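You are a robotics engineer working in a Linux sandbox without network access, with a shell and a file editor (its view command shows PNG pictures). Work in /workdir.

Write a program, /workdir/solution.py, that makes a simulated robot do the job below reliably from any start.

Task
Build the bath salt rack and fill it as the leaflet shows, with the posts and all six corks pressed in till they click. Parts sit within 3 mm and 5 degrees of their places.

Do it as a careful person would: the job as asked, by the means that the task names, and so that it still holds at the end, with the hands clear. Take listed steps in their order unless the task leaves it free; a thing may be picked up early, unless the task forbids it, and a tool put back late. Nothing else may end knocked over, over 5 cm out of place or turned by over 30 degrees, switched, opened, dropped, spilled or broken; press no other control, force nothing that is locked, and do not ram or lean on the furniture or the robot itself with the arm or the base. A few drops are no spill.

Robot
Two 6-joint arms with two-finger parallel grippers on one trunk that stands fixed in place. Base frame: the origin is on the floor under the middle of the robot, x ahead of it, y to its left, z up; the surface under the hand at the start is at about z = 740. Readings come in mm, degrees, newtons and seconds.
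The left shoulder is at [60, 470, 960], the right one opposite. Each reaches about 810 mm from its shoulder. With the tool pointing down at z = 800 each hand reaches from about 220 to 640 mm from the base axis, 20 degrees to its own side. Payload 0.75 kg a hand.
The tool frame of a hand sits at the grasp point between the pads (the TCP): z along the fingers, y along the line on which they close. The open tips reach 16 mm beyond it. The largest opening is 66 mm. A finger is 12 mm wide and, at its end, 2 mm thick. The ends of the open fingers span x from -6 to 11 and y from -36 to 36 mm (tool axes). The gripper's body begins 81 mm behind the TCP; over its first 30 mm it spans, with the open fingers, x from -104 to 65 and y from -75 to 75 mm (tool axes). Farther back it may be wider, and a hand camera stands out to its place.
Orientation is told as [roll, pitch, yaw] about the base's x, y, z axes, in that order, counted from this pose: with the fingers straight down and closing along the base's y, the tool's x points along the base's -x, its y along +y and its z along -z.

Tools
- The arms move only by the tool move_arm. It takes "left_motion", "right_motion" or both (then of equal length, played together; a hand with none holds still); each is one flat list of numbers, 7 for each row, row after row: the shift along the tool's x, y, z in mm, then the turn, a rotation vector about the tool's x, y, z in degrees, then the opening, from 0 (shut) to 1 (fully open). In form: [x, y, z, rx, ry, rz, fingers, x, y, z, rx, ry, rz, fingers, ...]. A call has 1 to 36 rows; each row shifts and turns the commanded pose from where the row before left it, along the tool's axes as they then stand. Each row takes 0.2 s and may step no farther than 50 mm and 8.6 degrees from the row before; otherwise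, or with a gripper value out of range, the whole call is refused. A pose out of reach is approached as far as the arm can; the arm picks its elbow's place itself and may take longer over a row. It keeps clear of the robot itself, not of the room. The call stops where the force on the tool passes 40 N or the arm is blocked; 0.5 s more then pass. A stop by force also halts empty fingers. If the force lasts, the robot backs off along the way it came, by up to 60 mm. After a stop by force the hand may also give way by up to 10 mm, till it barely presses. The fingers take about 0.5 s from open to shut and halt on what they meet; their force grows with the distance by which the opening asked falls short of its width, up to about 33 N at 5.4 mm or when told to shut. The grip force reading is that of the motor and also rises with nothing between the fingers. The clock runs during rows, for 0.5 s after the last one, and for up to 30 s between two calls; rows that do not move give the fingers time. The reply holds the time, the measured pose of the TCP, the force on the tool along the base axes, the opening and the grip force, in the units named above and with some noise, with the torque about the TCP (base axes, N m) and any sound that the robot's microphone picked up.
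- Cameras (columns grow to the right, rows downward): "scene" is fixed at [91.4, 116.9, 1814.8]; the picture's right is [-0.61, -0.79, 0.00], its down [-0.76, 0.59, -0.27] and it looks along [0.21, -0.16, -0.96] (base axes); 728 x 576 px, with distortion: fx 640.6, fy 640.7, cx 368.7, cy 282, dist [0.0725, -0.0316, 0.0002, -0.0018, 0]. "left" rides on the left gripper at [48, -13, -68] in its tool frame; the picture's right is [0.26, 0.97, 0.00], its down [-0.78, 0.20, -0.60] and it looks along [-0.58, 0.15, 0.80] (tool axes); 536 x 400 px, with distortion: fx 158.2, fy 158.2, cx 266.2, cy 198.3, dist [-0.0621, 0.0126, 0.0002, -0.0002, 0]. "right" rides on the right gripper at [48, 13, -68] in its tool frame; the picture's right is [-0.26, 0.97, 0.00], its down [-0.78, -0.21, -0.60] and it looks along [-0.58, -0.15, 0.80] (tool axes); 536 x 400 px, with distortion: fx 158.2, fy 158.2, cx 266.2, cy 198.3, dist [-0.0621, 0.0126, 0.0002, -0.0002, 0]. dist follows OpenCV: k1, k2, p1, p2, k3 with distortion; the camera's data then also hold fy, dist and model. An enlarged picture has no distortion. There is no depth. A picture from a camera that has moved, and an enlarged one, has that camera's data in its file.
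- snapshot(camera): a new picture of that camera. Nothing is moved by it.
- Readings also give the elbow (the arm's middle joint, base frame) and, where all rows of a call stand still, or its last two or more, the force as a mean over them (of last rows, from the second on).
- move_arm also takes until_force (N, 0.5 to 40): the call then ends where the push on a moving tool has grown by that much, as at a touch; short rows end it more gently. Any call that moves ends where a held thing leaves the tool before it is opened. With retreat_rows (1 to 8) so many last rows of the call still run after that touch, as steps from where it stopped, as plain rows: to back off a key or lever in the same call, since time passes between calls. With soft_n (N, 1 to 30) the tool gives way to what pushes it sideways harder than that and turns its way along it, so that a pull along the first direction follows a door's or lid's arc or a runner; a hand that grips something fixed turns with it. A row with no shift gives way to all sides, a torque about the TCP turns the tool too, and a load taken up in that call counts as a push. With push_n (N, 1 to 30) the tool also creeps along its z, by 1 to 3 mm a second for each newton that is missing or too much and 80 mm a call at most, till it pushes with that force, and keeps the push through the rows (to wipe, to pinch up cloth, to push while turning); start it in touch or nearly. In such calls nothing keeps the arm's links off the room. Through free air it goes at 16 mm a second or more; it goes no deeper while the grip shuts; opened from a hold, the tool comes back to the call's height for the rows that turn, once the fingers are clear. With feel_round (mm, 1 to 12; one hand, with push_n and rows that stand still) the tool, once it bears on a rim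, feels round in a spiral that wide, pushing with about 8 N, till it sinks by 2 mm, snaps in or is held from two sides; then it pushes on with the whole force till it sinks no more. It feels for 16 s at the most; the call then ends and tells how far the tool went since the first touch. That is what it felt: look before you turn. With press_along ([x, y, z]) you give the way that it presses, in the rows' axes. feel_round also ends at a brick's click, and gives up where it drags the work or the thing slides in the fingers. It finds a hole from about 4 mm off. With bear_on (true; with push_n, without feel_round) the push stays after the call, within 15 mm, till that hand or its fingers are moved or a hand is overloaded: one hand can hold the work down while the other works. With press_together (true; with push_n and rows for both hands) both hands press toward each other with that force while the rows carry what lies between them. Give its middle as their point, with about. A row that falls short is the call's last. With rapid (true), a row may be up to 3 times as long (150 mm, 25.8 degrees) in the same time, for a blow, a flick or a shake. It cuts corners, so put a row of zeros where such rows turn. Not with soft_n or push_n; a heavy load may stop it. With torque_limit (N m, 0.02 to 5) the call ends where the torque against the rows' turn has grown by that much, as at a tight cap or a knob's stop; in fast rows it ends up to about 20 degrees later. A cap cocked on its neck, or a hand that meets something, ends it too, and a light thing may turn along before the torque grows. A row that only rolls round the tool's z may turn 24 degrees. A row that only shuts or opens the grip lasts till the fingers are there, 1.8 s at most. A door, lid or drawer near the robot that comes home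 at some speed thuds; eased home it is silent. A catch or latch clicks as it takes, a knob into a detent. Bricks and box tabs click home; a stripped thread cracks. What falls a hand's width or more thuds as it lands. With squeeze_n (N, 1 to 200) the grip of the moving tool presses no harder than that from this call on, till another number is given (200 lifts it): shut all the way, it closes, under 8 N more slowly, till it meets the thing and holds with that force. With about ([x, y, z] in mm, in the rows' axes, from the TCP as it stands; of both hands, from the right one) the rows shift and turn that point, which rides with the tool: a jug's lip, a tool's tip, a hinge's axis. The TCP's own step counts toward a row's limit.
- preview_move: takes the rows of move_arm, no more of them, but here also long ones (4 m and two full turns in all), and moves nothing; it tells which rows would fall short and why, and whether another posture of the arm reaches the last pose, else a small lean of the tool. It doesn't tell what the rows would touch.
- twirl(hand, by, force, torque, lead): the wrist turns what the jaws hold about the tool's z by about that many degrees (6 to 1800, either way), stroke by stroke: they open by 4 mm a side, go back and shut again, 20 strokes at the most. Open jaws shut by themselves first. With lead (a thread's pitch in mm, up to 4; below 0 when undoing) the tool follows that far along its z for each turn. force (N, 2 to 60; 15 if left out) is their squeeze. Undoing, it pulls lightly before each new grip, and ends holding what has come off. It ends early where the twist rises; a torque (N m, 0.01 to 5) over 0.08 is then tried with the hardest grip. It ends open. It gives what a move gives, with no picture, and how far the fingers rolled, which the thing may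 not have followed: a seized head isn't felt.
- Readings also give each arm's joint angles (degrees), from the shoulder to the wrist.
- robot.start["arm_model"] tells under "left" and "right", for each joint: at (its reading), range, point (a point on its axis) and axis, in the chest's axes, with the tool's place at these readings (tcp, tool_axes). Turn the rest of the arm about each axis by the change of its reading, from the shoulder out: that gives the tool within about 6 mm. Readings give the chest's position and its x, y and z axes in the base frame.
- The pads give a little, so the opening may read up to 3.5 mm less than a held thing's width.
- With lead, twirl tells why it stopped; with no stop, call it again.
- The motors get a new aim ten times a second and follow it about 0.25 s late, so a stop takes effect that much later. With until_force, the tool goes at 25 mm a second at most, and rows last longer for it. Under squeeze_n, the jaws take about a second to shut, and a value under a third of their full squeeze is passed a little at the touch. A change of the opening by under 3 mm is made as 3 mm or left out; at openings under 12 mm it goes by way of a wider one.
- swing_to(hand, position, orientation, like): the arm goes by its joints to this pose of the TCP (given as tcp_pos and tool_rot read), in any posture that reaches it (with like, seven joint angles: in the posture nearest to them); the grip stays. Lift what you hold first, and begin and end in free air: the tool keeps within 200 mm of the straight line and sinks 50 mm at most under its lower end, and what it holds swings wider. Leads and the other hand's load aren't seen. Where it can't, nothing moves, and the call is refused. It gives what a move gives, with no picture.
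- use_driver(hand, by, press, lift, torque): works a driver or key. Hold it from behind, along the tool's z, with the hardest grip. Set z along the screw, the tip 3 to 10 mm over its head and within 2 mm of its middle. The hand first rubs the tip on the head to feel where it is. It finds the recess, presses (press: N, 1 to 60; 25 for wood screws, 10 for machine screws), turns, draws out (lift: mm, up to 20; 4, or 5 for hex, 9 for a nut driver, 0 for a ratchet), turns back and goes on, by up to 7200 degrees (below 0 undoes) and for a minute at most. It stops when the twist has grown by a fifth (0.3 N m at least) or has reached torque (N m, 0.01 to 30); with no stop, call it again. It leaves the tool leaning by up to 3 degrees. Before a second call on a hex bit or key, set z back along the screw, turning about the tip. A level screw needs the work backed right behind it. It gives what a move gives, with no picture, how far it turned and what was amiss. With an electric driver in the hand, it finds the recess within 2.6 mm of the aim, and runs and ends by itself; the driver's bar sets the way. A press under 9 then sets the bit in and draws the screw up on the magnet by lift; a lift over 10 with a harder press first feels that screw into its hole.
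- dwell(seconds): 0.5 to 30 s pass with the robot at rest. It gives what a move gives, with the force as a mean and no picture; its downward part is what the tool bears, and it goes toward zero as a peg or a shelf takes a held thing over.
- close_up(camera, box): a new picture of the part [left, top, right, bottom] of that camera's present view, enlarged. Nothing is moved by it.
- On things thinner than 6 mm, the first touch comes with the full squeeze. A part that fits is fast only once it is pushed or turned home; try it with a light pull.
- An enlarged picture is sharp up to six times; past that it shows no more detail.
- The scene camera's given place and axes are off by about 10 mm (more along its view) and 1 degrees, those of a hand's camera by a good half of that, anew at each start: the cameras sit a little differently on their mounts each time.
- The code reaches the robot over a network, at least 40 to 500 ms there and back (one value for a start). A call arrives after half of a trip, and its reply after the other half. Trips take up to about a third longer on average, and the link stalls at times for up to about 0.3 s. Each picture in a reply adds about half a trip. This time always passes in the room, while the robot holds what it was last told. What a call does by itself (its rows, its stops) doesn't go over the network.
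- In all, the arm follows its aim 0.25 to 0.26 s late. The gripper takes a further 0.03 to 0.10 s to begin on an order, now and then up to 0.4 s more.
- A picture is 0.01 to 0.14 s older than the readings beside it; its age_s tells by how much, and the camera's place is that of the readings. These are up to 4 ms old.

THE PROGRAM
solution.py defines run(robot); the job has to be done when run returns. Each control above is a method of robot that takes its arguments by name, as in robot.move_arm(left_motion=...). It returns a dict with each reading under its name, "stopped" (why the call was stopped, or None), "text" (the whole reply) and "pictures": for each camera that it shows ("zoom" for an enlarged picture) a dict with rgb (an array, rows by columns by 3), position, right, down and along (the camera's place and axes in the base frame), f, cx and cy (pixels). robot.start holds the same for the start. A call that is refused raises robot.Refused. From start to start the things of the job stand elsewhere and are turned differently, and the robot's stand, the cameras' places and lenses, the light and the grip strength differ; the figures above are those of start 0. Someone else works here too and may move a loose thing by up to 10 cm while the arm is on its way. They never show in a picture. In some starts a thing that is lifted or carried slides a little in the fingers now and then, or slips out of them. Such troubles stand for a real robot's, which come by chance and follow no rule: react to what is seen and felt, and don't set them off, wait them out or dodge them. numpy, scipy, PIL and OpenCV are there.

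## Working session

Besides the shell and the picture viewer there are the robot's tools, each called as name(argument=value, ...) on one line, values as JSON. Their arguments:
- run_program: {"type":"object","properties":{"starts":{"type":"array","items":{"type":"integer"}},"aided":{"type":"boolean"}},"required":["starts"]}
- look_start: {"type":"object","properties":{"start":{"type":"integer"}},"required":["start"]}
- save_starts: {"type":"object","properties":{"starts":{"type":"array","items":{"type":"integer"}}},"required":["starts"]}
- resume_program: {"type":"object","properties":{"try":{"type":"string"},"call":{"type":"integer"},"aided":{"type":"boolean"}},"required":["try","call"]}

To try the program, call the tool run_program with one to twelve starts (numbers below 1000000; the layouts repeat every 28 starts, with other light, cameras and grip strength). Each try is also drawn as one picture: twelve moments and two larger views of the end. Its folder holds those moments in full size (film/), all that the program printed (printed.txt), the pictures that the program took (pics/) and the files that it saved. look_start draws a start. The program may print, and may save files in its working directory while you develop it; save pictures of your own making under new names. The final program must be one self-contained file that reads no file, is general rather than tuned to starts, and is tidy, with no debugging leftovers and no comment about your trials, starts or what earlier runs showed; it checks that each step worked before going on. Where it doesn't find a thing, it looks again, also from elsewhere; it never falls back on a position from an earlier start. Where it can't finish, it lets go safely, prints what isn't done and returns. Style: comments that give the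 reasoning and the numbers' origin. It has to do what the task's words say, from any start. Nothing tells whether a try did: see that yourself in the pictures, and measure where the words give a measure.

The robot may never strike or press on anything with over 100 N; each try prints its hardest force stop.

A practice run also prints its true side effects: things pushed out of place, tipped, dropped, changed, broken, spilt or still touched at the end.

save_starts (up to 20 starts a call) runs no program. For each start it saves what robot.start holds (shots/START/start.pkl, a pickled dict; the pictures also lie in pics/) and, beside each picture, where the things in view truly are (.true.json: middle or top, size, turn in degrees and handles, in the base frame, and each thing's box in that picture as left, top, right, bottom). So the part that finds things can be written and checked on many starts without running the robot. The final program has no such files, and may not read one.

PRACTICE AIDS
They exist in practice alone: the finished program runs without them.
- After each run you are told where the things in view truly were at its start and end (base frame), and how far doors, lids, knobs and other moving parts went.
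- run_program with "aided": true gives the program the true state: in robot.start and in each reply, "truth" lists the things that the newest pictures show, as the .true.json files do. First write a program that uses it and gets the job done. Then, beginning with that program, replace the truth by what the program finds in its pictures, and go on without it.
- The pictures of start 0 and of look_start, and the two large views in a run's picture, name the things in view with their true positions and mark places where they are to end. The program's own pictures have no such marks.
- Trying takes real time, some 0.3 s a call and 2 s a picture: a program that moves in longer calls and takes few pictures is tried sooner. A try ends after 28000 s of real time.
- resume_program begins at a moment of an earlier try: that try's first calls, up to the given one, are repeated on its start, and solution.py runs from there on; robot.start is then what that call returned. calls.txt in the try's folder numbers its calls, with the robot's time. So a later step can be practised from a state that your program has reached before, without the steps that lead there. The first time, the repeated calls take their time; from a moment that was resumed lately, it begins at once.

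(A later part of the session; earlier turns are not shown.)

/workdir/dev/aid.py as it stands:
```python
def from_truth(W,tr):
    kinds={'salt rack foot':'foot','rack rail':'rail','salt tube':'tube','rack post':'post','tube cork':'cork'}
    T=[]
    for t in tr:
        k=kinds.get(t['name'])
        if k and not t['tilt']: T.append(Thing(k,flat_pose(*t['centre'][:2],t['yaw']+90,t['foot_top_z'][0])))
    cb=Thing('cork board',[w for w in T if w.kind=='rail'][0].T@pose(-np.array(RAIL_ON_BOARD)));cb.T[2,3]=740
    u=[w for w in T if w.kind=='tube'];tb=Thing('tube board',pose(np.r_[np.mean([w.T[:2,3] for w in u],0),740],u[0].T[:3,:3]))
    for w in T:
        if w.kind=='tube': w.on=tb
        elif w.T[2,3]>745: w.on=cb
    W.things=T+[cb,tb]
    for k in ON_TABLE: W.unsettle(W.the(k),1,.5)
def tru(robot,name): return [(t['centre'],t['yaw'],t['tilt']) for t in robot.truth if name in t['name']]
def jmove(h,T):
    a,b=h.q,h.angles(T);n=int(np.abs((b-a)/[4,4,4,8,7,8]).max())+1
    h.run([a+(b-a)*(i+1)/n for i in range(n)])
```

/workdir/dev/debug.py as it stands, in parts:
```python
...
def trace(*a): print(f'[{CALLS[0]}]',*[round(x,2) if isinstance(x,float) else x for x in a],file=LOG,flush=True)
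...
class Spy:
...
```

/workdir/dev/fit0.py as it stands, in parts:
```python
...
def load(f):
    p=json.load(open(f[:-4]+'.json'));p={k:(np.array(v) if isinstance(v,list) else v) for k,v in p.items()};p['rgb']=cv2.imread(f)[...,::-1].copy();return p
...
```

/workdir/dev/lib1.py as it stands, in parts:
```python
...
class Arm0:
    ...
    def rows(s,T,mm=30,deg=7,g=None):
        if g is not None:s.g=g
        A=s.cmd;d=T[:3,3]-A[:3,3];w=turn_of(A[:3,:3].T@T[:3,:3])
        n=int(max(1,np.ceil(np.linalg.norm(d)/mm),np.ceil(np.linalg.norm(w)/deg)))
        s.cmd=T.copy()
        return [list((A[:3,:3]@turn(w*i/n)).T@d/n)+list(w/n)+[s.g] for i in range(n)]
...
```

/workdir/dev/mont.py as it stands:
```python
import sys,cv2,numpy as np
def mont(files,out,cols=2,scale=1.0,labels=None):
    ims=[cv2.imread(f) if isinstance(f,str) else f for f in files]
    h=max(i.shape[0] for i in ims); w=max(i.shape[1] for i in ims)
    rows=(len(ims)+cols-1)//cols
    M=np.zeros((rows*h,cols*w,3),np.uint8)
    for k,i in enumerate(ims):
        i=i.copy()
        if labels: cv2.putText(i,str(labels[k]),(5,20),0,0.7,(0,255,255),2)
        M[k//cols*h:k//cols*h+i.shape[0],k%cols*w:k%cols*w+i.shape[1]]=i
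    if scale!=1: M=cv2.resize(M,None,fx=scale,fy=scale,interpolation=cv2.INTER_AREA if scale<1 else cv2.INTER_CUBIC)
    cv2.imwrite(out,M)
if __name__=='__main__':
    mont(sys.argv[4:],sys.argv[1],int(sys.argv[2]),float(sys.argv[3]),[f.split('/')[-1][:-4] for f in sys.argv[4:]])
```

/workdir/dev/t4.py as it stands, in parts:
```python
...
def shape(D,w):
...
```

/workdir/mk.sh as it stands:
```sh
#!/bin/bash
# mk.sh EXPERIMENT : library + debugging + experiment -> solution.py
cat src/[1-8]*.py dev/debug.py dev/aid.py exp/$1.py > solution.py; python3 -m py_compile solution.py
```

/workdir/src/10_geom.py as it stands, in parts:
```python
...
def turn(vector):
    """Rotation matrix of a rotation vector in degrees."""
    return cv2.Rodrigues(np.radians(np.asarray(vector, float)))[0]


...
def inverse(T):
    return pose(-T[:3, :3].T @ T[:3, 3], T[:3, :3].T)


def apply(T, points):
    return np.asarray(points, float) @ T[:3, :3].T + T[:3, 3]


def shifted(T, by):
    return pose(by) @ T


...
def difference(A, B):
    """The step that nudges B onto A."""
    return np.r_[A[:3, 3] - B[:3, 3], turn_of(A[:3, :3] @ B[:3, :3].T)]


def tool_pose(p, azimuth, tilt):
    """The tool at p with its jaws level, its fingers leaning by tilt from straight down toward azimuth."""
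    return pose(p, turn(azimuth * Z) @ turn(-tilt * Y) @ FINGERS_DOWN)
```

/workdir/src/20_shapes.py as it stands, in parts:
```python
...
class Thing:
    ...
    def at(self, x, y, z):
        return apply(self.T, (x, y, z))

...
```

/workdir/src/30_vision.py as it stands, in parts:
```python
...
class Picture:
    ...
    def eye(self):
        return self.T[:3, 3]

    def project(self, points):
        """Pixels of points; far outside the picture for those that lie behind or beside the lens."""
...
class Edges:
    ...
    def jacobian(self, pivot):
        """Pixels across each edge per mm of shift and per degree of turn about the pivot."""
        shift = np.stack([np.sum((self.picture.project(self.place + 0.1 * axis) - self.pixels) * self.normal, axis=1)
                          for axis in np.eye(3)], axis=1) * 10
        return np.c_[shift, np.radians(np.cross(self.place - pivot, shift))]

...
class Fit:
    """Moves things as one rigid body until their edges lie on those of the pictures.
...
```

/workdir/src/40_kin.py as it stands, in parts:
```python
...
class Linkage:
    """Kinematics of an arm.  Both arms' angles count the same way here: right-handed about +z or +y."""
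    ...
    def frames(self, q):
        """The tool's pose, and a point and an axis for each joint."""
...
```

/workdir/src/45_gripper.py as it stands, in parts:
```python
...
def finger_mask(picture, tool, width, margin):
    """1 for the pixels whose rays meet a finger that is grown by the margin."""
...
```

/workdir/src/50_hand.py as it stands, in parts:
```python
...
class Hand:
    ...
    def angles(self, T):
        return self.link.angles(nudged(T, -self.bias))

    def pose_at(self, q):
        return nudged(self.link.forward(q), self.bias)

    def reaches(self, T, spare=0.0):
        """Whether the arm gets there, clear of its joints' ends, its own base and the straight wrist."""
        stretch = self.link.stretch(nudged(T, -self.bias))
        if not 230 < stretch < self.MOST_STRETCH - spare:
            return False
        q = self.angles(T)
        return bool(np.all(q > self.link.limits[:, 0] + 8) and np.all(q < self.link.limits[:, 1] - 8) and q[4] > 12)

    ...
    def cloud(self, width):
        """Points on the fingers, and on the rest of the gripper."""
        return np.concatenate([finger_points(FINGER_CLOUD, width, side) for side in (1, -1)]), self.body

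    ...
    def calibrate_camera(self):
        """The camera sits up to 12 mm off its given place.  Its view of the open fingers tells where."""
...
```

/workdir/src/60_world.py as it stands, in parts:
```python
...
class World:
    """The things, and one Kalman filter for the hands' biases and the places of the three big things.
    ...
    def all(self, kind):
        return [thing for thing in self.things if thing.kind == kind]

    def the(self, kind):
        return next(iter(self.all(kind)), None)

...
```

run_program(starts=[24], aided=true)

```text
start 24: the program crashed; ended at 67 s after 41 calls; force stops 1, the hardest at 40 N; side effects: salt post1 is still touched; salt orange is still touched; salt green is still touched; picture: runs/012_start24/film.png
truly, at the start (base frame, mm): salt rack foot middle [540.0, -60.0, 750.0], turned -90.0 degrees; rack rail middle [587.0, -355.0, 764.0], turned -90.0 degrees; salt tube middle [565.0, 218.0, 802.0], turned -90.0 degrees; salt tube middle [475.0, 138.0, 802.0], turned -90.0 degrees; salt tube middle [475.0, 298.0, 802.0], turned -90.0 degrees; salt tube middle [565.0, 138.0, 802.0], turned -90.0 degrees; salt tube middle [475.0, 218.0, 802.0], turned -90.0 degrees; salt tube middle [565.0, 298.0, 802.0], turned -90.0 degrees; rack post middle [450.0, -445.0, 792.0], turned -90.0 degrees; rack post middle [510.0, -445.0, 792.0], turned -90.0 degrees; tube cork middle [480.0, -253.0, 762.0], turned -120.0 degrees; tube cork middle [406.0, -315.0, 752.0], turned 88.0 degrees; tube cork middle [450.0, -375.0, 762.0], turned -90.0 degrees; tube cork middle [409.0, -197.0, 752.0], turned 146.0 degrees; tube cork middle [510.0, -315.0, 762.0], turned -90.0 degrees; tube cork middle [510.0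, -375.0, 762.0], turned -90.0 degrees
truly, at the end (base frame, mm): salt rack foot middle [540.0, -60.0, 750.0], turned -90.0 degrees; rack rail middle [587.0, -355.0, 764.0], turned -90.0 degrees; salt tube middle [567.0, 210.0, 803.0], turned -86.0 degrees; salt tube middle [486.0, 121.0, 803.0], turned -98.0 degrees; salt tube middle [473.0, 286.0, 803.0], turned -89.0 degrees; salt tube middle [573.0, 130.0, 803.0], turned -85.0 degrees; salt tube middle [476.0, 207.0, 802.0], turned -89.0 degrees; salt tube middle [562.0, 290.0, 802.0], turned -87.0 degrees; rack post middle [450.0, -445.0, 792.0], turned -92.0 degrees; rack post middle [539.0, 24.0, 811.0], turned -95.0 degrees; tube cork middle [480.0, -253.0, 762.0], turned -120.0 degrees; tube cork middle [406.0, -315.0, 752.0], turned 88.0 degrees; tube cork middle [450.0, -375.0, 762.0], turned -90.0 degrees; tube cork middle [409.0, -197.0, 752.0], turned 146.0 degrees; tube cork middle [510.0, -315.0, 762.0], turned -90.0 degrees; tube cork middle [510.0, -375.0, 762.0], turned -90.0 degrees
Traceback (most recent call last):
  File "solution.py", line 952, in run
    jmove(L,tool_pose(tip+(-40,110,130),-70,35));jmove(L,tool_pose(tip+(-20,55,50),-70,35))
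                                                 ~~~~~^^^^^^^^^^^^^^^^^^^^^^^^^^^^^^^^^^^^^
  File "solution.py", line 922, in jmove
    h.run([a+(b-a)*(i+1)/n for i in range(n)])
    ~~~~~^^^^^^^^^^^^^^^^^^^^^^^^^^^^^^^^^^^^^
  File "solution.py", line 678, in run
    self.aim(aims + [aims[-1]] * 2 + [path[-1]])
    ~~~~~~~~^^^^^^^^^^^^^^^^^^^^^^^^^^^^^^^^^^^^
  File "solution.py", line 668, in aim
    raise Trouble(f'the {self.side} arm {stopped}')
<run_path>.Trouble: the left arm stopped in row 5 (left hand): the force on the tool passed its limit at 40 N (the readings are from after the stop); the commanded pose is now the measured one
```

```bash
cd /workdir; cat runs/012*/log.txt | cut -c1-200; tail -3 runs/012*/calls.txt | cut -c1-100; ls runs/012*/v runs/012*/cp; ls runs/012*/pics | tail -4
```

```text
[2] mount left 0.99 [-3.3 -0.7  9.5 -0.1  0.1  0.3]
[6] mount right 0.92 [ 8.7 -2.2 -0.   0.4  0.4 -1. ]
[7]   locate right cork board (0.77, 891, array([-0.9,  3.4,  2.5,  2.4, -1.8,  0.7]))
[7]   locate right foot (0.76, 122, array([-0.6, -1.2,  0.3,  0.1, -0. ,  0.5]))
[7] [ 1.7 -2.6 -2.7 -2.4  1.9 -1. ]
[10]   locate right cork board (0.82, 969, array([ -1.2, -12.5,  -2.7,  -4.2,   0.5,  -2.5]))
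[10] [2.3 9.6 0.9 1.7 1.3 1.6]
[12]   locate right cork board (0.71, 723, array([-1.7, -0.4, -0.8, -0.4,  0.4,  0.1]))
[12] [ 4.  10.1  1.7  2.2  0.9  1.4]
[13]     settle [-1.3 -0.4 -0.5] [-0.2  0.2  0.1] [-0.1 -0.4  0.1 -0.3 -0.4 -0. ]
[14]     settle [ 0.6 -0.5  0.2] [-0.1 -0.1 -0.1] [-0.1 -0.5  0.1 -0.3 -0.6  0. ]
[15]   locate right cork board (0.76, 591, array([-0.1, -0.1, -0.2, -0. , -0. , -0. ]))
[15] [ 4.1 10.2  1.9  2.2  0.9  1.5] [ 2.2 -1.6  7. ]
[16] width 14.3 [-2.9  0.4  0.7]
[21]   locate right foot (0.71, 120, array([ -0.2, -17.9,   6.2,   3.5,  -0.8,   1.3]))
[21] [ 4.5 27.5 -5.4 -1.3  1.7  0.1]
[22]   locate right foot (0.64, 198, array([-0.3, -0.5,  0.2,  0.3, -0.2,  0.1]))
[22]   refine post 0.67 64 [ 0.7  0.7  0.8 -0.4  0.5 -0. ] [0.6 0.3 0.3 0.4 0.8 0. ]
[22] tip [  1.4 131.5  53.9] [ 1.7  4.3 57.1] [([450.0, -445.0, 792.0], -92.0, 0), ([543.0, 40.0, 834.0], -97.0, 5)] [([540.0, -60.0, 750.0], -90.0, 0)]
[23]     settle [1.4 1.4 7.6] [ 0.4 -0.2 -0.4] [ 0.  -1.   0.3  0.1 -0.4  0.4]
[24]     settle [1.2 2.6 5.7] [ 0.5 -0.5  0.1] [ 0.1 -1.3  0.2  0.2 -0.6  0.3]
[25]     settle [ 1.1 -1.5 -0.3] [-0.1 -0.1 -0.2] [ 0.  -1.3  0.2  0.  -0.6  0.4]
[26]     settle [-0.7  0.2  0.3] [-0.1  0.2 -0.1] [ 0.  -1.3  0.2  0.2 -0.5  0.3]
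[27]     settle [-0.5 -0.2  0. ] [-0.3  0.   0.1] [ 0.1 -1.3  0.1  0.2 -0.3  0.3]
[28]   locate right foot (0.76, 143, array([-0.3, -2.2,  1.9,  0.6,  0.4,  0.5]))
[28] [ 5.1 30.1 -7.6 -2.2  1.6 -0.4]
[29]   locate right foot (0.74, 242, array([-0.1, -0.1,  0.4,  0.2,  0.1,  0. ]))
[29]   refine post 0.55 64 [ 0.6  0.2  0.   0.1 -0.8  0. ] [0.8 0.4 0.3 0.4 0.8 0. ]
[29] tip [  1.3 121.9  31.2] [-1.1  0.3 57.3] [([450.0, -445.0, 792.0], -92.0, 0), ([540.0, 26.0, 813.0], -96.0, 0)] [([540.0, -60.0, 750.0], -90.0, 0)]
[30]     settle [-0.1  4.2  3.4] [ 0.5 -0.4  0.4] [ 0.2 -1.3 -0.   0.3 -0.5  0.1]
[31]     settle [-0.8 -1.5 -5.1] [-0.3  0.4 -0.1] [ 0.1 -1.  -0.   0.5 -0.4 -0. ]
[32]     settle [-1.3 -2.2 -6.7] [-0.6  0.2  0.1] [ 0.1 -0.7  0.1  0.3 -0.5  0.1]
[33]     settle [-0.6 -0.8 -2.8] [-0.   0.1 -0.1] [ 0.1 -0.7  0.3  0.3 -0.6  0.2]
[34]     settle [ 0.3 -3.9 -4.2] [-0.6  0.2 -0.2] [ 0.  -0.6  0.4  0.1 -0.6  0.3]
[35]   locate right foot (0.78, 148, array([ 0.7, -0.3,  0. , -0. , -0.1, -0. ]))
[35] [ 4.5 30.5 -8.  -2.4  1.6 -0.4]
[36]   locate right foot (0.74, 240, array([-0. ,  0.1,  0.1, -0. ,  0. , -0.1]))
[36]   refine post 0.71 63 [-0.3 -0.2  0.1  0.  -0.2 -0. ] [0.7 0.4 0.4 0.4 0.8 0. ]
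[36] tip [ -2.5 124.1  31.5] [-0.2 -0.7 57.3] [([450.0, -445.0, 792.0], -92.0, 0), ([537.0, 27.0, 813.0], -95.0, 1)] [([540.0, -60.0, 750.0], -90.0, 0)]
[37]     settle [-1.5  0.7 -0.2] [-0.1  0.1 -0. ] [ 0.1 -0.6  0.4 -0.1 -0.5  0.6]
[38]     settle [0.1 2.  3. ] [0.2 0.1 0.2] [ 0.1 -0.6 -0.1  0.6 -0.1 -0.2]
[39]     settle [ 0.4 -0.2 -0.7] [ 0.2 -0.1 -0.2] [ 0.1 -0.6  0.   0.4 -0.3  0.1]
[41]       ROBOT: stopped in row 5 (left hand): the force on the tool passed its limit at 40 N (the readings are from after the stop); the commanded pose is now the measured one
39 62.6 s move_arm
40 65.8 s move_arm
41 67.3 s move_arm
runs/012_start24/v:
0007_01_corkboard.jpg
0007_02_foot.jpg
0010_03_corkboard.jpg
0012_04_corkboard.jpg
0015_05_corkboard.jpg
0021_06_foot.jpg
0022_07_foot.jpg
0022_08_post.jpg
0028_09_foot.jpg
0029_10_foot.jpg
0029_11_post.jpg
0035_12_foot.jpg
0036_13_foot.jpg
0036_14_post.jpg
043_right.json
043_right.png
044_zoom.json
044_zoom.pngls: cannot access 'runs/012*/cp': No such file or directory
```

```bash
cd /workdir && cat > exp/e9.py <<'E'
def run(robot):
    robot=Spy(robot);W=World(robot);from_truth(W,robot.truth);R,L=W.right,W.left
    rng=np.random.default_rng(int(abs(R.reading[0,3])*10));out={'things':[(t.kind,t.T) for t in W.things]}
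    for h in (L,R):
        jmove(h,tool_pose([300,h.sign*480,1080],0,0));h.calibrate_camera()
    xb=W.the('cork board').T[0,3]
    def ok(h,T):
        P=apply(T,np.concatenate(h.cloud(66)))
        return P[:,2].min()>905 and P[:,0].max()<xb+170 and (P[:,1]*h.sign).min()>-250
    for h,b in ((R,W.the('cork board')),(L,W.the('tube board'))):
        rec=[];n=0
        while len(rec)<26 and n<200000:
            n+=1
            az=-h.sign*rng.uniform(-50,110);tilt=rng.uniform(-15,50)
            T=tool_pose([rng.uniform(200,xb),b.T[1,3]+rng.uniform(-250,250),rng.uniform(925,1000)],az,tilt)
            T[:3,:3]=T[:3,:3]@turn(rng.normal(0,8,3))
            if not h.reaches(T) or not ok(h,T): continue
            a,q=h.q,h.angles(T)
            if abs(q[3])>120 or not all(ok(h,h.pose_at(a+(q-a)*s)) for s in np.linspace(.1,1,10)): continue
            h.lens.T=T@h.mount;px=h.lens.project(np.array([b.at(x,y,10) for x in(-80,0,80) for y in(-110,0,110)]))
            if np.sum((px[:,0]>20)&(px[:,0]<516)&(px[:,1]>10)&(px[:,1]<170))<6: continue
            jmove(h,T);d=robot.snapshot(camera=h.side)['pictures'][h.side]
            rec.append(dict(pic=d,before=a,q=h.q,reading=h.reading,width=h.width));trace(h.side,h.q,h.sag)
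        out[h.side]=dict(rec=rec,mount=h.mount,given=h.given_mount,link=h.link.__dict__)
        jmove(h,shifted(h.T,(0,0,20)));jmove(h,tool_pose([300,h.sign*480,1080],0,0))
    pickle.dump(out,open('cal.pkl','wb'))
E
./mk.sh e9
```

```text
(no output)
```

run_program(starts=[24,11,8], aided=true)

```text
start 24: the program ran to its end; ended at 239 s after 114 calls; force stops 0; side effects: none; picture: runs/013_start24/film.png
truly, at the start (base frame, mm): salt rack foot middle [540.0, -60.0, 750.0], turned -90.0 degrees; rack rail middle [587.0, -355.0, 764.0], turned -90.0 degrees; salt tube middle [565.0, 218.0, 802.0], turned -90.0 degrees; salt tube middle [475.0, 138.0, 802.0], turned -90.0 degrees; salt tube middle [475.0, 298.0, 802.0], turned -90.0 degrees; salt tube middle [565.0, 138.0, 802.0], turned -90.0 degrees; salt tube middle [475.0, 218.0, 802.0], turned -90.0 degrees; salt tube middle [565.0, 298.0, 802.0], turned -90.0 degrees; rack post middle [450.0, -445.0, 792.0], turned -90.0 degrees; rack post middle [510.0, -445.0, 792.0], turned -90.0 degrees; tube cork middle [480.0, -253.0, 762.0], turned -120.0 degrees; tube cork middle [406.0, -315.0, 752.0], turned 88.0 degrees; tube cork middle [450.0, -375.0, 762.0], turned -90.0 degrees; tube cork middle [409.0, -197.0, 752.0], turned 146.0 degrees; tube cork middle [510.0, -315.0, 762.0], turned -90.0 degrees; tube cork middle [510.0, -375.0, 762.0], turned -90.0 degrees
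truly, at the end (base frame, mm): salt rack foot middle [540.0, -60.0, 750.0], turned -90.0 degrees; rack rail middle [587.0, -355.0, 764.0], turned -90.0 degrees; salt tube middle [565.0, 218.0, 802.0], turned -90.0 degrees; salt tube middle [475.0, 138.0, 802.0], turned -90.0 degrees; salt tube middle [475.0, 298.0, 802.0], turned -90.0 degrees; salt tube middle [565.0, 138.0, 802.0], turned -90.0 degrees; salt tube middle [475.0, 218.0, 802.0], turned -90.0 degrees; salt tube middle [565.0, 298.0, 802.0], turned -90.0 degrees; rack post middle [450.0, -445.0, 792.0], turned -90.0 degrees; rack post middle [510.0, -445.0, 792.0], turned -90.0 degrees; tube cork middle [480.0, -253.0, 762.0], turned -120.0 degrees; tube cork middle [406.0, -315.0, 752.0], turned 88.0 degrees; tube cork middle [450.0, -375.0, 762.0], turned -90.0 degrees; tube cork middle [409.0, -197.0, 752.0], turned 146.0 degrees; tube cork middle [510.0, -315.0, 762.0], turned -90.0 degrees; tube cork middle [510.0, -375.0, 762.0], turned -90.0 degrees

start 11: the program ran to its end; ended at 263 s after 114 calls; force stops 0; side effects: none; picture: runs/013_start11/film.png
truly, at the start (base frame, mm): salt rack foot middle [537.0, -9.0, 750.0], turned -81.0 degrees; rack rail middle [587.0, -305.0, 764.0], turned -90.0 degrees; salt tube middle [565.0, 285.0, 802.0], turned -90.0 degrees; salt tube middle [475.0, 205.0, 802.0], turned -90.0 degrees; salt tube middle [475.0, 365.0, 802.0], turned -90.0 degrees; salt tube middle [565.0, 205.0, 802.0], turned -90.0 degrees; salt tube middle [475.0, 285.0, 802.0], turned -90.0 degrees; salt tube middle [565.0, 365.0, 802.0], turned -90.0 degrees; rack post middle [450.0, -395.0, 792.0], turned -90.0 degrees; rack post middle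 [510.0, -395.0, 792.0], turned -90.0 degrees; tube cork middle [444.0, -137.0, 752.0], turned 104.0 degrees; tube cork middle [404.0, -265.0, 752.0], turned -81.0 degrees; tube cork middle [450.0, -325.0, 762.0], turned -90.0 degrees; tube cork middle [510.0, -205.0, 762.0], turned -90.0 degrees; tube cork middle [510.0, -265.0, 762.0], turned -90.0 degrees; tube cork middle [510.0, -325.0, 762.0], turned -90.0 degrees
truly, at the end (base frame, mm): salt rack foot middle [537.0, -9.0, 750.0], turned -81.0 degrees; rack rail middle [587.0, -305.0, 764.0], turned -90.0 degrees; salt tube middle [565.0, 285.0, 802.0], turned -90.0 degrees; salt tube middle [475.0, 205.0, 802.0], turned -90.0 degrees; salt tube middle [475.0, 365.0, 802.0], turned -90.0 degrees; salt tube middle [565.0, 205.0, 802.0], turned -90.0 degrees; salt tube middle [475.0, 285.0, 802.0], turned -90.0 degrees; salt tube middle [565.0, 365.0, 802.0], turned -90.0 degrees; rack post middle [450.0, -395.0, 792.0], turned -90.0 degrees; rack post middle [510.0, -395.0, 792.0], turned -90.0 degrees; tube cork middle [444.0, -137.0, 752.0], turned 104.0 degrees; tube cork middle [404.0, -265.0, 752.0], turned -81.0 degrees; tube cork middle [450.0, -325.0, 762.0], turned -90.0 degrees; tube cork middle [510.0, -205.0, 762.0], turned -90.0 degrees; tube cork middle [510.0, -265.0, 762.0], turned -90.0 degrees; tube cork middle [510.0, -325.0, 762.0], turned -90.0 degrees

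start 8: the program ran to its end; ended at 276 s after 114 calls; force stops 0; side effects: none; picture: runs/013_start8/film.png
truly, at the start (base frame, mm): salt rack foot middle [549.0, -40.0, 750.0], turned -88.0 degrees; rack rail middle [587.0, -355.0, 764.0], turned -90.0 degrees; salt tube middle [558.0, 246.0, 802.0], turned -89.0 degrees; salt tube middle [470.0, 164.0, 802.0], turned -89.0 degrees; salt tube middle [466.0, 324.0, 802.0], turned -89.0 degrees; salt tube middle [560.0, 166.0, 802.0], turned -89.0 degrees; salt tube middle [468.0, 244.0, 802.0], turned -89.0 degrees; salt tube middle [556.0, 326.0, 802.0], turned -89.0 degrees; rack post middle [450.0, -445.0, 792.0], turned -90.0 degrees; rack post middle [510.0, -445.0, 792.0], turned -90.0 degrees; tube cork middle [409.0, -284.0, 752.0], turned -55.0 degrees; tube cork middle [407.0, -438.0, 752.0], turned -108.0 degrees; tube cork middle [414.0, -191.0, 752.0], turned -112.0 degrees; tube cork middle [510.0, -255.0, 762.0], turned -90.0 degrees; tube cork middle [636.0, -330.0, 752.0], turned 175.0 degrees; tube cork middle [554.0, -406.0, 760.0], turned 90.0 degrees
truly, at the end (base frame, mm): salt rack foot middle [549.0, -40.0, 750.0], turned -88.0 degrees; rack rail middle [587.0, -355.0, 764.0], turned -90.0 degrees; salt tube middle [558.0, 246.0, 802.0], turned -89.0 degrees; salt tube middle [470.0, 164.0, 802.0], turned -89.0 degrees; salt tube middle [466.0, 324.0, 802.0], turned -89.0 degrees; salt tube middle [560.0, 166.0, 802.0], turned -89.0 degrees; salt tube middle [468.0, 244.0, 802.0], turned -89.0 degrees; salt tube middle [556.0, 326.0, 802.0], turned -89.0 degrees; rack post middle [450.0, -445.0, 792.0], turned -90.0 degrees; rack post middle [510.0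, -445.0, 792.0], turned -90.0 degrees; tube cork middle [409.0, -284.0, 752.0], turned -55.0 degrees; tube cork middle [407.0, -438.0, 752.0], turned -108.0 degrees; tube cork middle [414.0, -191.0, 752.0], turned -112.0 degrees; tube cork middle [510.0, -255.0, 762.0], turned -90.0 degrees; tube cork middle [636.0, -330.0, 752.0], turned 175.0 degrees; tube cork middle [554.0, -406.0, 760.0], turned 90.0 degrees
```

```bash
cd /workdir && cat > dev/cal1.py <<'E'
exec(open('/workdir/dev/fit0.py').read());exec(open('/workdir/src/45_gripper.py').read())
for run in sys.argv[1:]:
    D=pickle.load(open(f'runs/{run}/cal.pkl','rb'));res={}
    for side in('right','left'):
        d=D[side];rows=[]
        for r in d['rec']:
            p=Picture(r['pic']);reading=p.T@inverse(d['given']);p.T=reading@d['mount'];p.blind=finger_mask(p,reading,r['width'],1.5)
            best=None
            for k in range(5):
                th=[Thing(k_,T) for k_,T in D['things']]
                f=Fit([p],th,[],reading[:3,3],np.diag([7,7,6,2.5,2.5,2.5])*(1,1.4)[k%2])
                if best is None or f.match>best.match: best=f
                if k>0 and best.match>.62: break
            true=inverse(best.move)@reading
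            rows.append(dict(q=r['q'],before=r['before'],bias=difference(true,reading),match=best.match,count=best.count,doubt=best.doubt,reading=reading))
        res[side]=dict(rows=rows,link=d['link'])
    pickle.dump(res,open(f'runs/{run}/cal2.pkl','wb'))
E
time (OMP_NUM_THREADS=1 python3 dev/cal1.py 013_start24 013_start8 & OMP_NUM_THREADS=1 python3 dev/cal1.py 013_start11; wait)
python3 - <<'E'
import pickle,numpy as np
np.set_printoptions(suppress=True,linewidth=200,precision=1)
D=pickle.load(open('runs/013_start24/cal2.pkl','rb'))
for r in sorted(D['right']['rows'],key=lambda r:r['q'][3]): print(r['q'].round(),r['bias'],round(r['match'],2),int(r['count']))
E
```

```text
[ 44.  11. 113. -63.  47.  74.] [ 7.9 -7.9  1.3 -1.9 -0.4 -1.9] 0.87 734
[ 44.  28.  68. -33.  89.  99.] [ 2.  -5.8  0.8 -2.   0.6 -1.8] 0.81 980
[ 29. -30. 142. -32.  44.  53.] [ 3.7 -6.2 -3.6 -1.9  1.3 -1.5] 0.76 1247
[ 41.  17.  93. -26.  54.  82.] [ 3.1 -7.  -2.3 -2.2  1.  -1.3] 0.86 1188
[ 53.  -8. 115. -23.  54.  14.] [ 6.3 -8.8 -2.4 -2.4  1.  -1.2] 0.81 1269
[ 75.  24.  85. -21.  97. -35.] [ 7.9 -8.2  5.1 -2.7 -0.5 -1.1] 0.82 957
[ 25.  21.  75. -12.  86. -40.] [ 2.3 -4.1  0.6 -1.8  2.3 -1. ] 0.77 1378
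[ 44.  18.  80. -12.  79.   8.] [ 3.3 -7.  -0.4 -2.4  1.4 -1. ] 0.84 1247
[ 23. -11. 116.  -8.  79. -83.] [ 1.1 -4.2  1.4 -1.9  2.1 -0.8] 0.76 1076
[ 32. -11. 123.  -7.  66. -61.] [ 2.6 -5.7  0.7 -2.3  2.1 -0.6] 0.76 1414
[45. 16. 89. -6. 63. 11.] [ 3.2 -7.3 -2.2 -2.4  1.6 -0.6] 0.86 1483
[57. 17. 80. -6. 84.  4.] [ 5.5 -7.9  0.4 -2.8  1.  -0.8] 0.81 1708
[ 45.  29.  61.  -2. 103. -13.] [ 3.7 -5.7  1.9 -2.8  1.4 -0.7] 0.78 1649
[ 14.  -6. 112.   2.  52. -16.] [ 0.5 -2.1 -4.1 -1.   2.7 -0.3] 0.85 1202
[ 9. 21. 87.  3. 77. -9.] [-0.3 -2.   0.6 -1.1  2.7 -0.2] 0.82 950
[ -28.  -20.  137.   20.   70. -136.] [0.9 4.9 4.1 1.  3.1 0.6] 0.69 980
[ 10.   2. 103.  21.  62. -63.] [ 0.2 -0.3 -2.5 -0.9  2.9  0.5] 0.84 1377
[ 10.   5. 114.  22.  39. -40.] [-0.2  1.3 -4.  -0.4  2.8  0.6] 0.84 1264
[ -38.    8.  107.   25.   99. -145.] [2.8 5.2 6.3 1.2 2.8 0.9] 0.71 1117
[-65. -36. 140.  25.  76. -64.] [ 5.9 11.2  0.8  2.3  2.   0.7] 0.72 742
[ -18.    7.  101.   29.   68. -104.] [ 1.2  5.1 -1.9  0.6  2.8  1. ] 0.72 1127
[ -35.    6.  110.   36.   74. -128.] [2.5 7.8 1.8 1.5 2.4 1.3] 0.68 979
[  -4.  -15.  128.   38.   73. -106.] [0.6 1.5 1.9 0.1 3.1 1.5] 0.77 1241
[-33.  -3. 116.  39.  55. -81.] [ 3.4  9.5 -1.2  1.4  2.1  1.3] 0.8 1262
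[ -74.  -15.  135.   40.   98. -142.] [ 3.1 11.7  5.9  2.2  0.8  1.3] 0.62 878
[ -34.    1.  123.   60.   50. -118.] [ 5.4 10.9  0.1  1.8  1.3  1.9] 0.78 1117
real	0m37.264s
user	0m56.733s
sys	0m1.197s
```

```bash
cd /workdir && cat > dev/cal2.py <<'E'
exec(open('/workdir/dev/fit0.py').read())
np.set_printoptions(precision=2)
def feats(link,r,which):
    q=r['q'];T,pts,axes=link.frames(q);J=link.jacobian(q);Jd=np.r_[np.radians(J[:3]),J[3:]]   # mm, deg per deg
    p=T[:3,3];cols=[]
    com=apply(T,(0,0,-110));g=link.jacobian(q,com)[:3].T@(-Z)/100   # torque of a weight at the gripper, per 100 mm
    if 'o' in which: cols.append(Jd)
    if 'b' in which:
        cols.append(np.eye(6)[:,:3]);cols.append(np.array([np.r_[np.radians(np.cross(a,p-link.shoulder)),a] for a in (X,Y)]).T)
    if 'g' in which: cols.append((Jd*g)[:,1:5])
    if 'p' in which: cols.append((Jd*np.tanh(g/.1))[:,3:5])
    if 'd' in which: cols.append(Jd*np.sign(q-r['before']))
    if 's' in which: cols.append(Jd*np.radians(q-[0,0,100,0,70,0]))
    if 't' in which: cols.append(np.kron(np.eye(2),T[:3,:3])[:,:5])
    return np.hstack(cols)
for which in sys.argv[1:]:
  print(which)
  for run in('013_start24','013_start11','013_start8'):
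    D=pickle.load(open(f'runs/{run}/cal2.pkl','rb'))
    for side in('right','left'):
        link=Linkage.__new__(Linkage);link.__dict__=D[side]['link'];rows=[r for r in D[side]['rows'] if r['match']>.5]
        A=np.array([feats(link,r,which) for r in rows]);b=np.array([r['bias'] for r in rows]);w=np.array([1,1,1,4,4,4.])
        wt=np.ones(len(rows))
        for _ in range(5):
            Aw=(A*w[None,:,None]*wt[:,None,None]).reshape(-1,A.shape[2]);x=np.linalg.solve(Aw.T@Aw+.02*np.eye(A.shape[2]),Aw.T@(b*w*wt[:,None]).ravel())
            e=b-A@x;wt=1/np.sqrt(1+np.sum((e*w)**2,1)/16)
        print(' ',run[-3:],side[0],len(rows),'res',1.48*np.median(np.abs(e),0),'x',x.round(1))
E
python3 dev/cal2.py o ob obg obp obt obd obs
```

```text
o
  t24 r 26 res [3.25 3.31 1.87 0.13 0.32 0.26] x [-0.2  1.4 -1.8 -0.8  3.2  0.4]
  t24 l 26 res [1.24 1.23 1.28 0.27 0.25 0.19] x [-0.  -0.   0.1  0.2 -0.2 -1. ]
  t11 r 26 res [0.84 0.66 0.98 0.24 0.17 0.14] x [ 0.8  0.2 -0.3 -2.1  0.2  2.2]
  t11 l 26 res [1.17 1.26 1.46 0.1  0.27 0.07] x [ 0.1 -0.3  0.3 -0.5 -0.5 -2.9]
  rt8 r 26 res [0.63 0.94 0.58 0.37 0.39 0.26] x [-1.1 -0.2 -0.1  3.   0.4  1.7]
  rt8 l 26 res [1.61 1.92 1.71 0.1  0.16 0.15] x [ 0.  -1.   1.3 -1.1 -2.  -0.3]
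ob
  t24 r 26 res [0.59 0.57 0.57 0.06 0.14 0.03] x [ 0.3 -0.1  0.3 -0.7  2.6  0.9 10.3  0.2  2.1 -0.2  0.1]
  t24 l 26 res [1.4  1.39 1.05 0.26 0.26 0.11] x [-0.2 -0.1  0.1  0.3 -0.2 -1.2  1.3  0.9  0.5 -0.   0.1]
  t11 r 26 res [0.35 0.58 0.73 0.04 0.19 0.05] x [ 0.6  0.2  0.1 -2.1 -0.2  2.1 -0.1  1.5  2.2 -0.2  0. ]
  t11 l 26 res [0.84 0.51 1.16 0.11 0.33 0.12] x [ 0.   0.3 -0.3 -0.5 -0.4 -2.9 -2.5  1.3 -0.3 -0.2 -0.1]
  rt8 r 26 res [0.44 0.49 0.49 0.1  0.27 0.13] x [-0.8  0.5 -0.4  2.8  0.3  2.  -1.3 -2.8  1.1  0.4 -0.1]
  rt8 l 26 res [0.93 0.71 0.64 0.12 0.14 0.14] x [ 0.3 -0.2  0.2 -1.  -1.9 -0.1 -5.5  2.6  0.4  0.   0.1]
obg
  t24 r 26 res [0.58 0.45 0.52 0.07 0.14 0.04] x [ 0.3 -0.2 -0.4 -0.7  2.6  0.9 10.4  0.3  2.2 -0.1  0.1  0.   0.2  0.1 -0.3]
  t24 l 26 res [1.39 1.19 1.09 0.28 0.24 0.12] x [-0.2  0.  -0.3  0.3 -0.2 -1.2  1.1  1.   0.6 -0.   0.2 -0.   0.1 -0.1 -0.1]
  t11 r 26 res [0.39 0.56 0.77 0.05 0.19 0.03] x [ 0.6  0.3  0.4 -2.1 -0.1  2.1 -0.   1.5  2.1 -0.1 -0.  -0.  -0.1  0.   0.2]
  t11 l 26 res [0.87 0.46 1.14 0.12 0.31 0.1 ] x [ 0.   0.3  0.1 -0.5 -0.4 -2.9 -2.2  1.3 -0.3 -0.2 -0.2  0.  -0.1  0.2  0.4]
  rt8 r 26 res [0.44 0.49 0.57 0.1  0.25 0.12] x [-0.8  0.6 -0.4  2.8  0.4  2.  -1.5 -2.9  1.1  0.4 -0.1 -0.  -0.  -0.1 -0.1]
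  rt8 l 26 res [0.68 0.6  0.52 0.11 0.17 0.16] x [ 0.3  0.1 -1.  -1.  -2.  -0.1 -5.2  2.6  0.8 -0.1 -0.2 -0.   0.4  0.5 -0.2]
obp
  t24 r 26 res [0.56 0.56 0.55 0.06 0.14 0.03] x [ 0.3 -0.1  0.3 -0.7  2.6  0.9 10.3  0.2  2.1 -0.2  0.1  0.  -0. ]
  t24 l 26 res [1.44 1.3  1.06 0.27 0.24 0.1 ] x [-0.2 -0.1  0.1  0.3 -0.2 -1.2  1.2  0.9  0.5 -0.   0.1 -0.   0. ]
  t11 r 26 res [0.33 0.52 0.71 0.05 0.18 0.03] x [ 0.6  0.2  0.1 -2.1 -0.2  2.1  0.1  1.6  2.2 -0.1 -0.   0.   0. ]
  t11 l 26 res [0.87 0.52 1.12 0.12 0.32 0.09] x [ 0.   0.3 -0.2 -0.5 -0.4 -2.9 -2.3  1.2 -0.3 -0.2 -0.2  0.1  0.1]
  rt8 r 26 res [0.41 0.49 0.5  0.1  0.27 0.12] x [-0.8  0.5 -0.4  2.8  0.3  2.  -1.3 -2.8  1.1  0.4 -0.2  0.  -0. ]
  rt8 l 26 res [0.86 0.6  0.63 0.12 0.14 0.12] x [ 0.3 -0.1  0.2 -1.  -2.  -0.1 -5.2  2.5  0.4 -0.1 -0.1  0.1  0. ]
obt
  t24 r 26 res [0.45 0.41 0.51 0.07 0.11 0.04] x [ 0.3 -0.1  0.3 -0.7  2.6  0.9 10.4  0.7  1.9 -0.2  0.2  0.4 -0.5 -0.5 -0.  -0.1]
  t24 l 26 res [0.74 0.5  1.1  0.12 0.25 0.1 ] x [-0.1 -0.   0.2  0.3 -0.3 -1.2 -0.3 -0.6  1.7  0.1 -0.  -0.1  1.5  1.4  0.3  0.1]
  t11 r 26 res [0.39 0.34 0.68 0.07 0.14 0.04] x [ 0.5  0.1  0.1 -2.  -0.1  2.   0.5  2.2  2.  -0.2  0.   0.7  0.2 -0.4 -0.1 -0. ]
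  t11 l 26 res [0.9  0.53 1.11 0.07 0.22 0.07] x [ 0.   0.4 -0.3 -0.5 -0.4 -2.9 -2.8  1.6 -0.2 -0.3 -0.2  0.2  0.   0.7 -0.1  0.2]
  rt8 r 26 res [0.37 0.27 0.37 0.09 0.07 0.03] x [-0.9  0.3 -0.3  2.8  0.4  2.  -0.4 -2.3  0.1  0.1 -0.   0.   0.3 -1.4 -0.3 -0.2]
  rt8 l 26 res [0.57 0.51 0.63 0.09 0.11 0.13] x [ 0.3 -0.2  0.2 -1.  -1.9 -0.  -5.   1.1 -0.5  0.   0.   0.9  1.1 -1.   0.1  0. ]
obd
  t24 r 26 res [0.6  0.61 0.55 0.06 0.15 0.05] x [ 0.3 -0.1  0.3 -0.7  2.6  0.9 10.3  0.2  2.2 -0.2  0.1  0.   0.   0.   0.  -0.   0. ]
  t24 l 26 res [1.28 1.17 1.11 0.26 0.24 0.07] x [-0.3 -0.1  0.2  0.3 -0.2 -1.3  1.5  0.8  0.4 -0.   0.1  0.  -0.  -0.1  0.  -0.  -0. ]
  t11 r 26 res [0.3  0.49 0.7  0.04 0.19 0.04] x [ 0.6  0.2  0.1 -2.1 -0.1  2.  -0.1  1.5  2.2 -0.2  0.  -0.   0.   0.   0.   0.   0. ]
  t11 l 26 res [0.8  0.53 1.34 0.09 0.35 0.1 ] x [ 0.1  0.3 -0.2 -0.5 -0.4 -2.9 -2.4  1.1 -0.4 -0.2 -0.1  0.  -0.  -0.1 -0.  -0.  -0. ]
  rt8 r 26 res [0.38 0.44 0.5  0.1  0.24 0.11] x [-0.8  0.5 -0.4  2.8  0.3  2.  -1.2 -2.8  1.1  0.4 -0.2  0.  -0.  -0.  -0.  -0.   0. ]
  rt8 l 26 res [0.94 0.58 0.65 0.11 0.16 0.1 ] x [ 0.3 -0.1  0.2 -1.  -1.9 -0.  -5.7  2.6  0.5 -0.  -0.  -0.  -0.   0.  -0.1 -0.  -0. ]
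obs
  t24 r 26 res [0.64 0.6  0.5  0.07 0.15 0.03] x [ 0.3 -0.1  0.2 -0.6  2.6  0.9 10.3  0.1  2.1 -0.2  0.1 -0.   0.2  0.1 -0.   0.1  0. ]
  t24 l 26 res [0.88 1.22 1.32 0.22 0.22 0.07] x [-0.3  0.1  0.5  0.3 -0.5 -1.3  1.6  0.7  1.5 -0.1 -0.  -0.1 -0.6 -0.5 -0.1 -0.3 -0. ]
  t11 r 26 res [0.39 0.59 0.64 0.06 0.16 0.04] x [ 0.6  0.3  0.  -2.1 -0.2  2.1 -0.5  1.3  2.5 -0.2  0.  -0.1 -0.   0.1  0.  -0.   0. ]
  t11 l 26 res [0.74 0.54 1.07 0.11 0.3  0.1 ] x [ 0.1  0.3 -0.1 -0.4 -0.4 -2.9 -2.1  0.6 -0.5 -0.3 -0.2  0.  -0.2 -0.3 -0.2 -0.2 -0. ]
  rt8 r 26 res [0.53 0.5  0.4  0.12 0.23 0.1 ] x [-0.8  0.5 -0.6  2.8  0.4  2.  -1.9 -3.1  0.9  0.3  0.   0.   0.1  0.2  0.2  0.2  0. ]
  rt8 l 26 res [0.85 0.66 0.79 0.11 0.17 0.16] x [ 0.3 -0.   0.2 -1.  -1.9 -0.1 -5.3  2.5  0.2 -0.1 -0.1  0.  -0.1 -0.  -0.2 -0.  -0. ]
```

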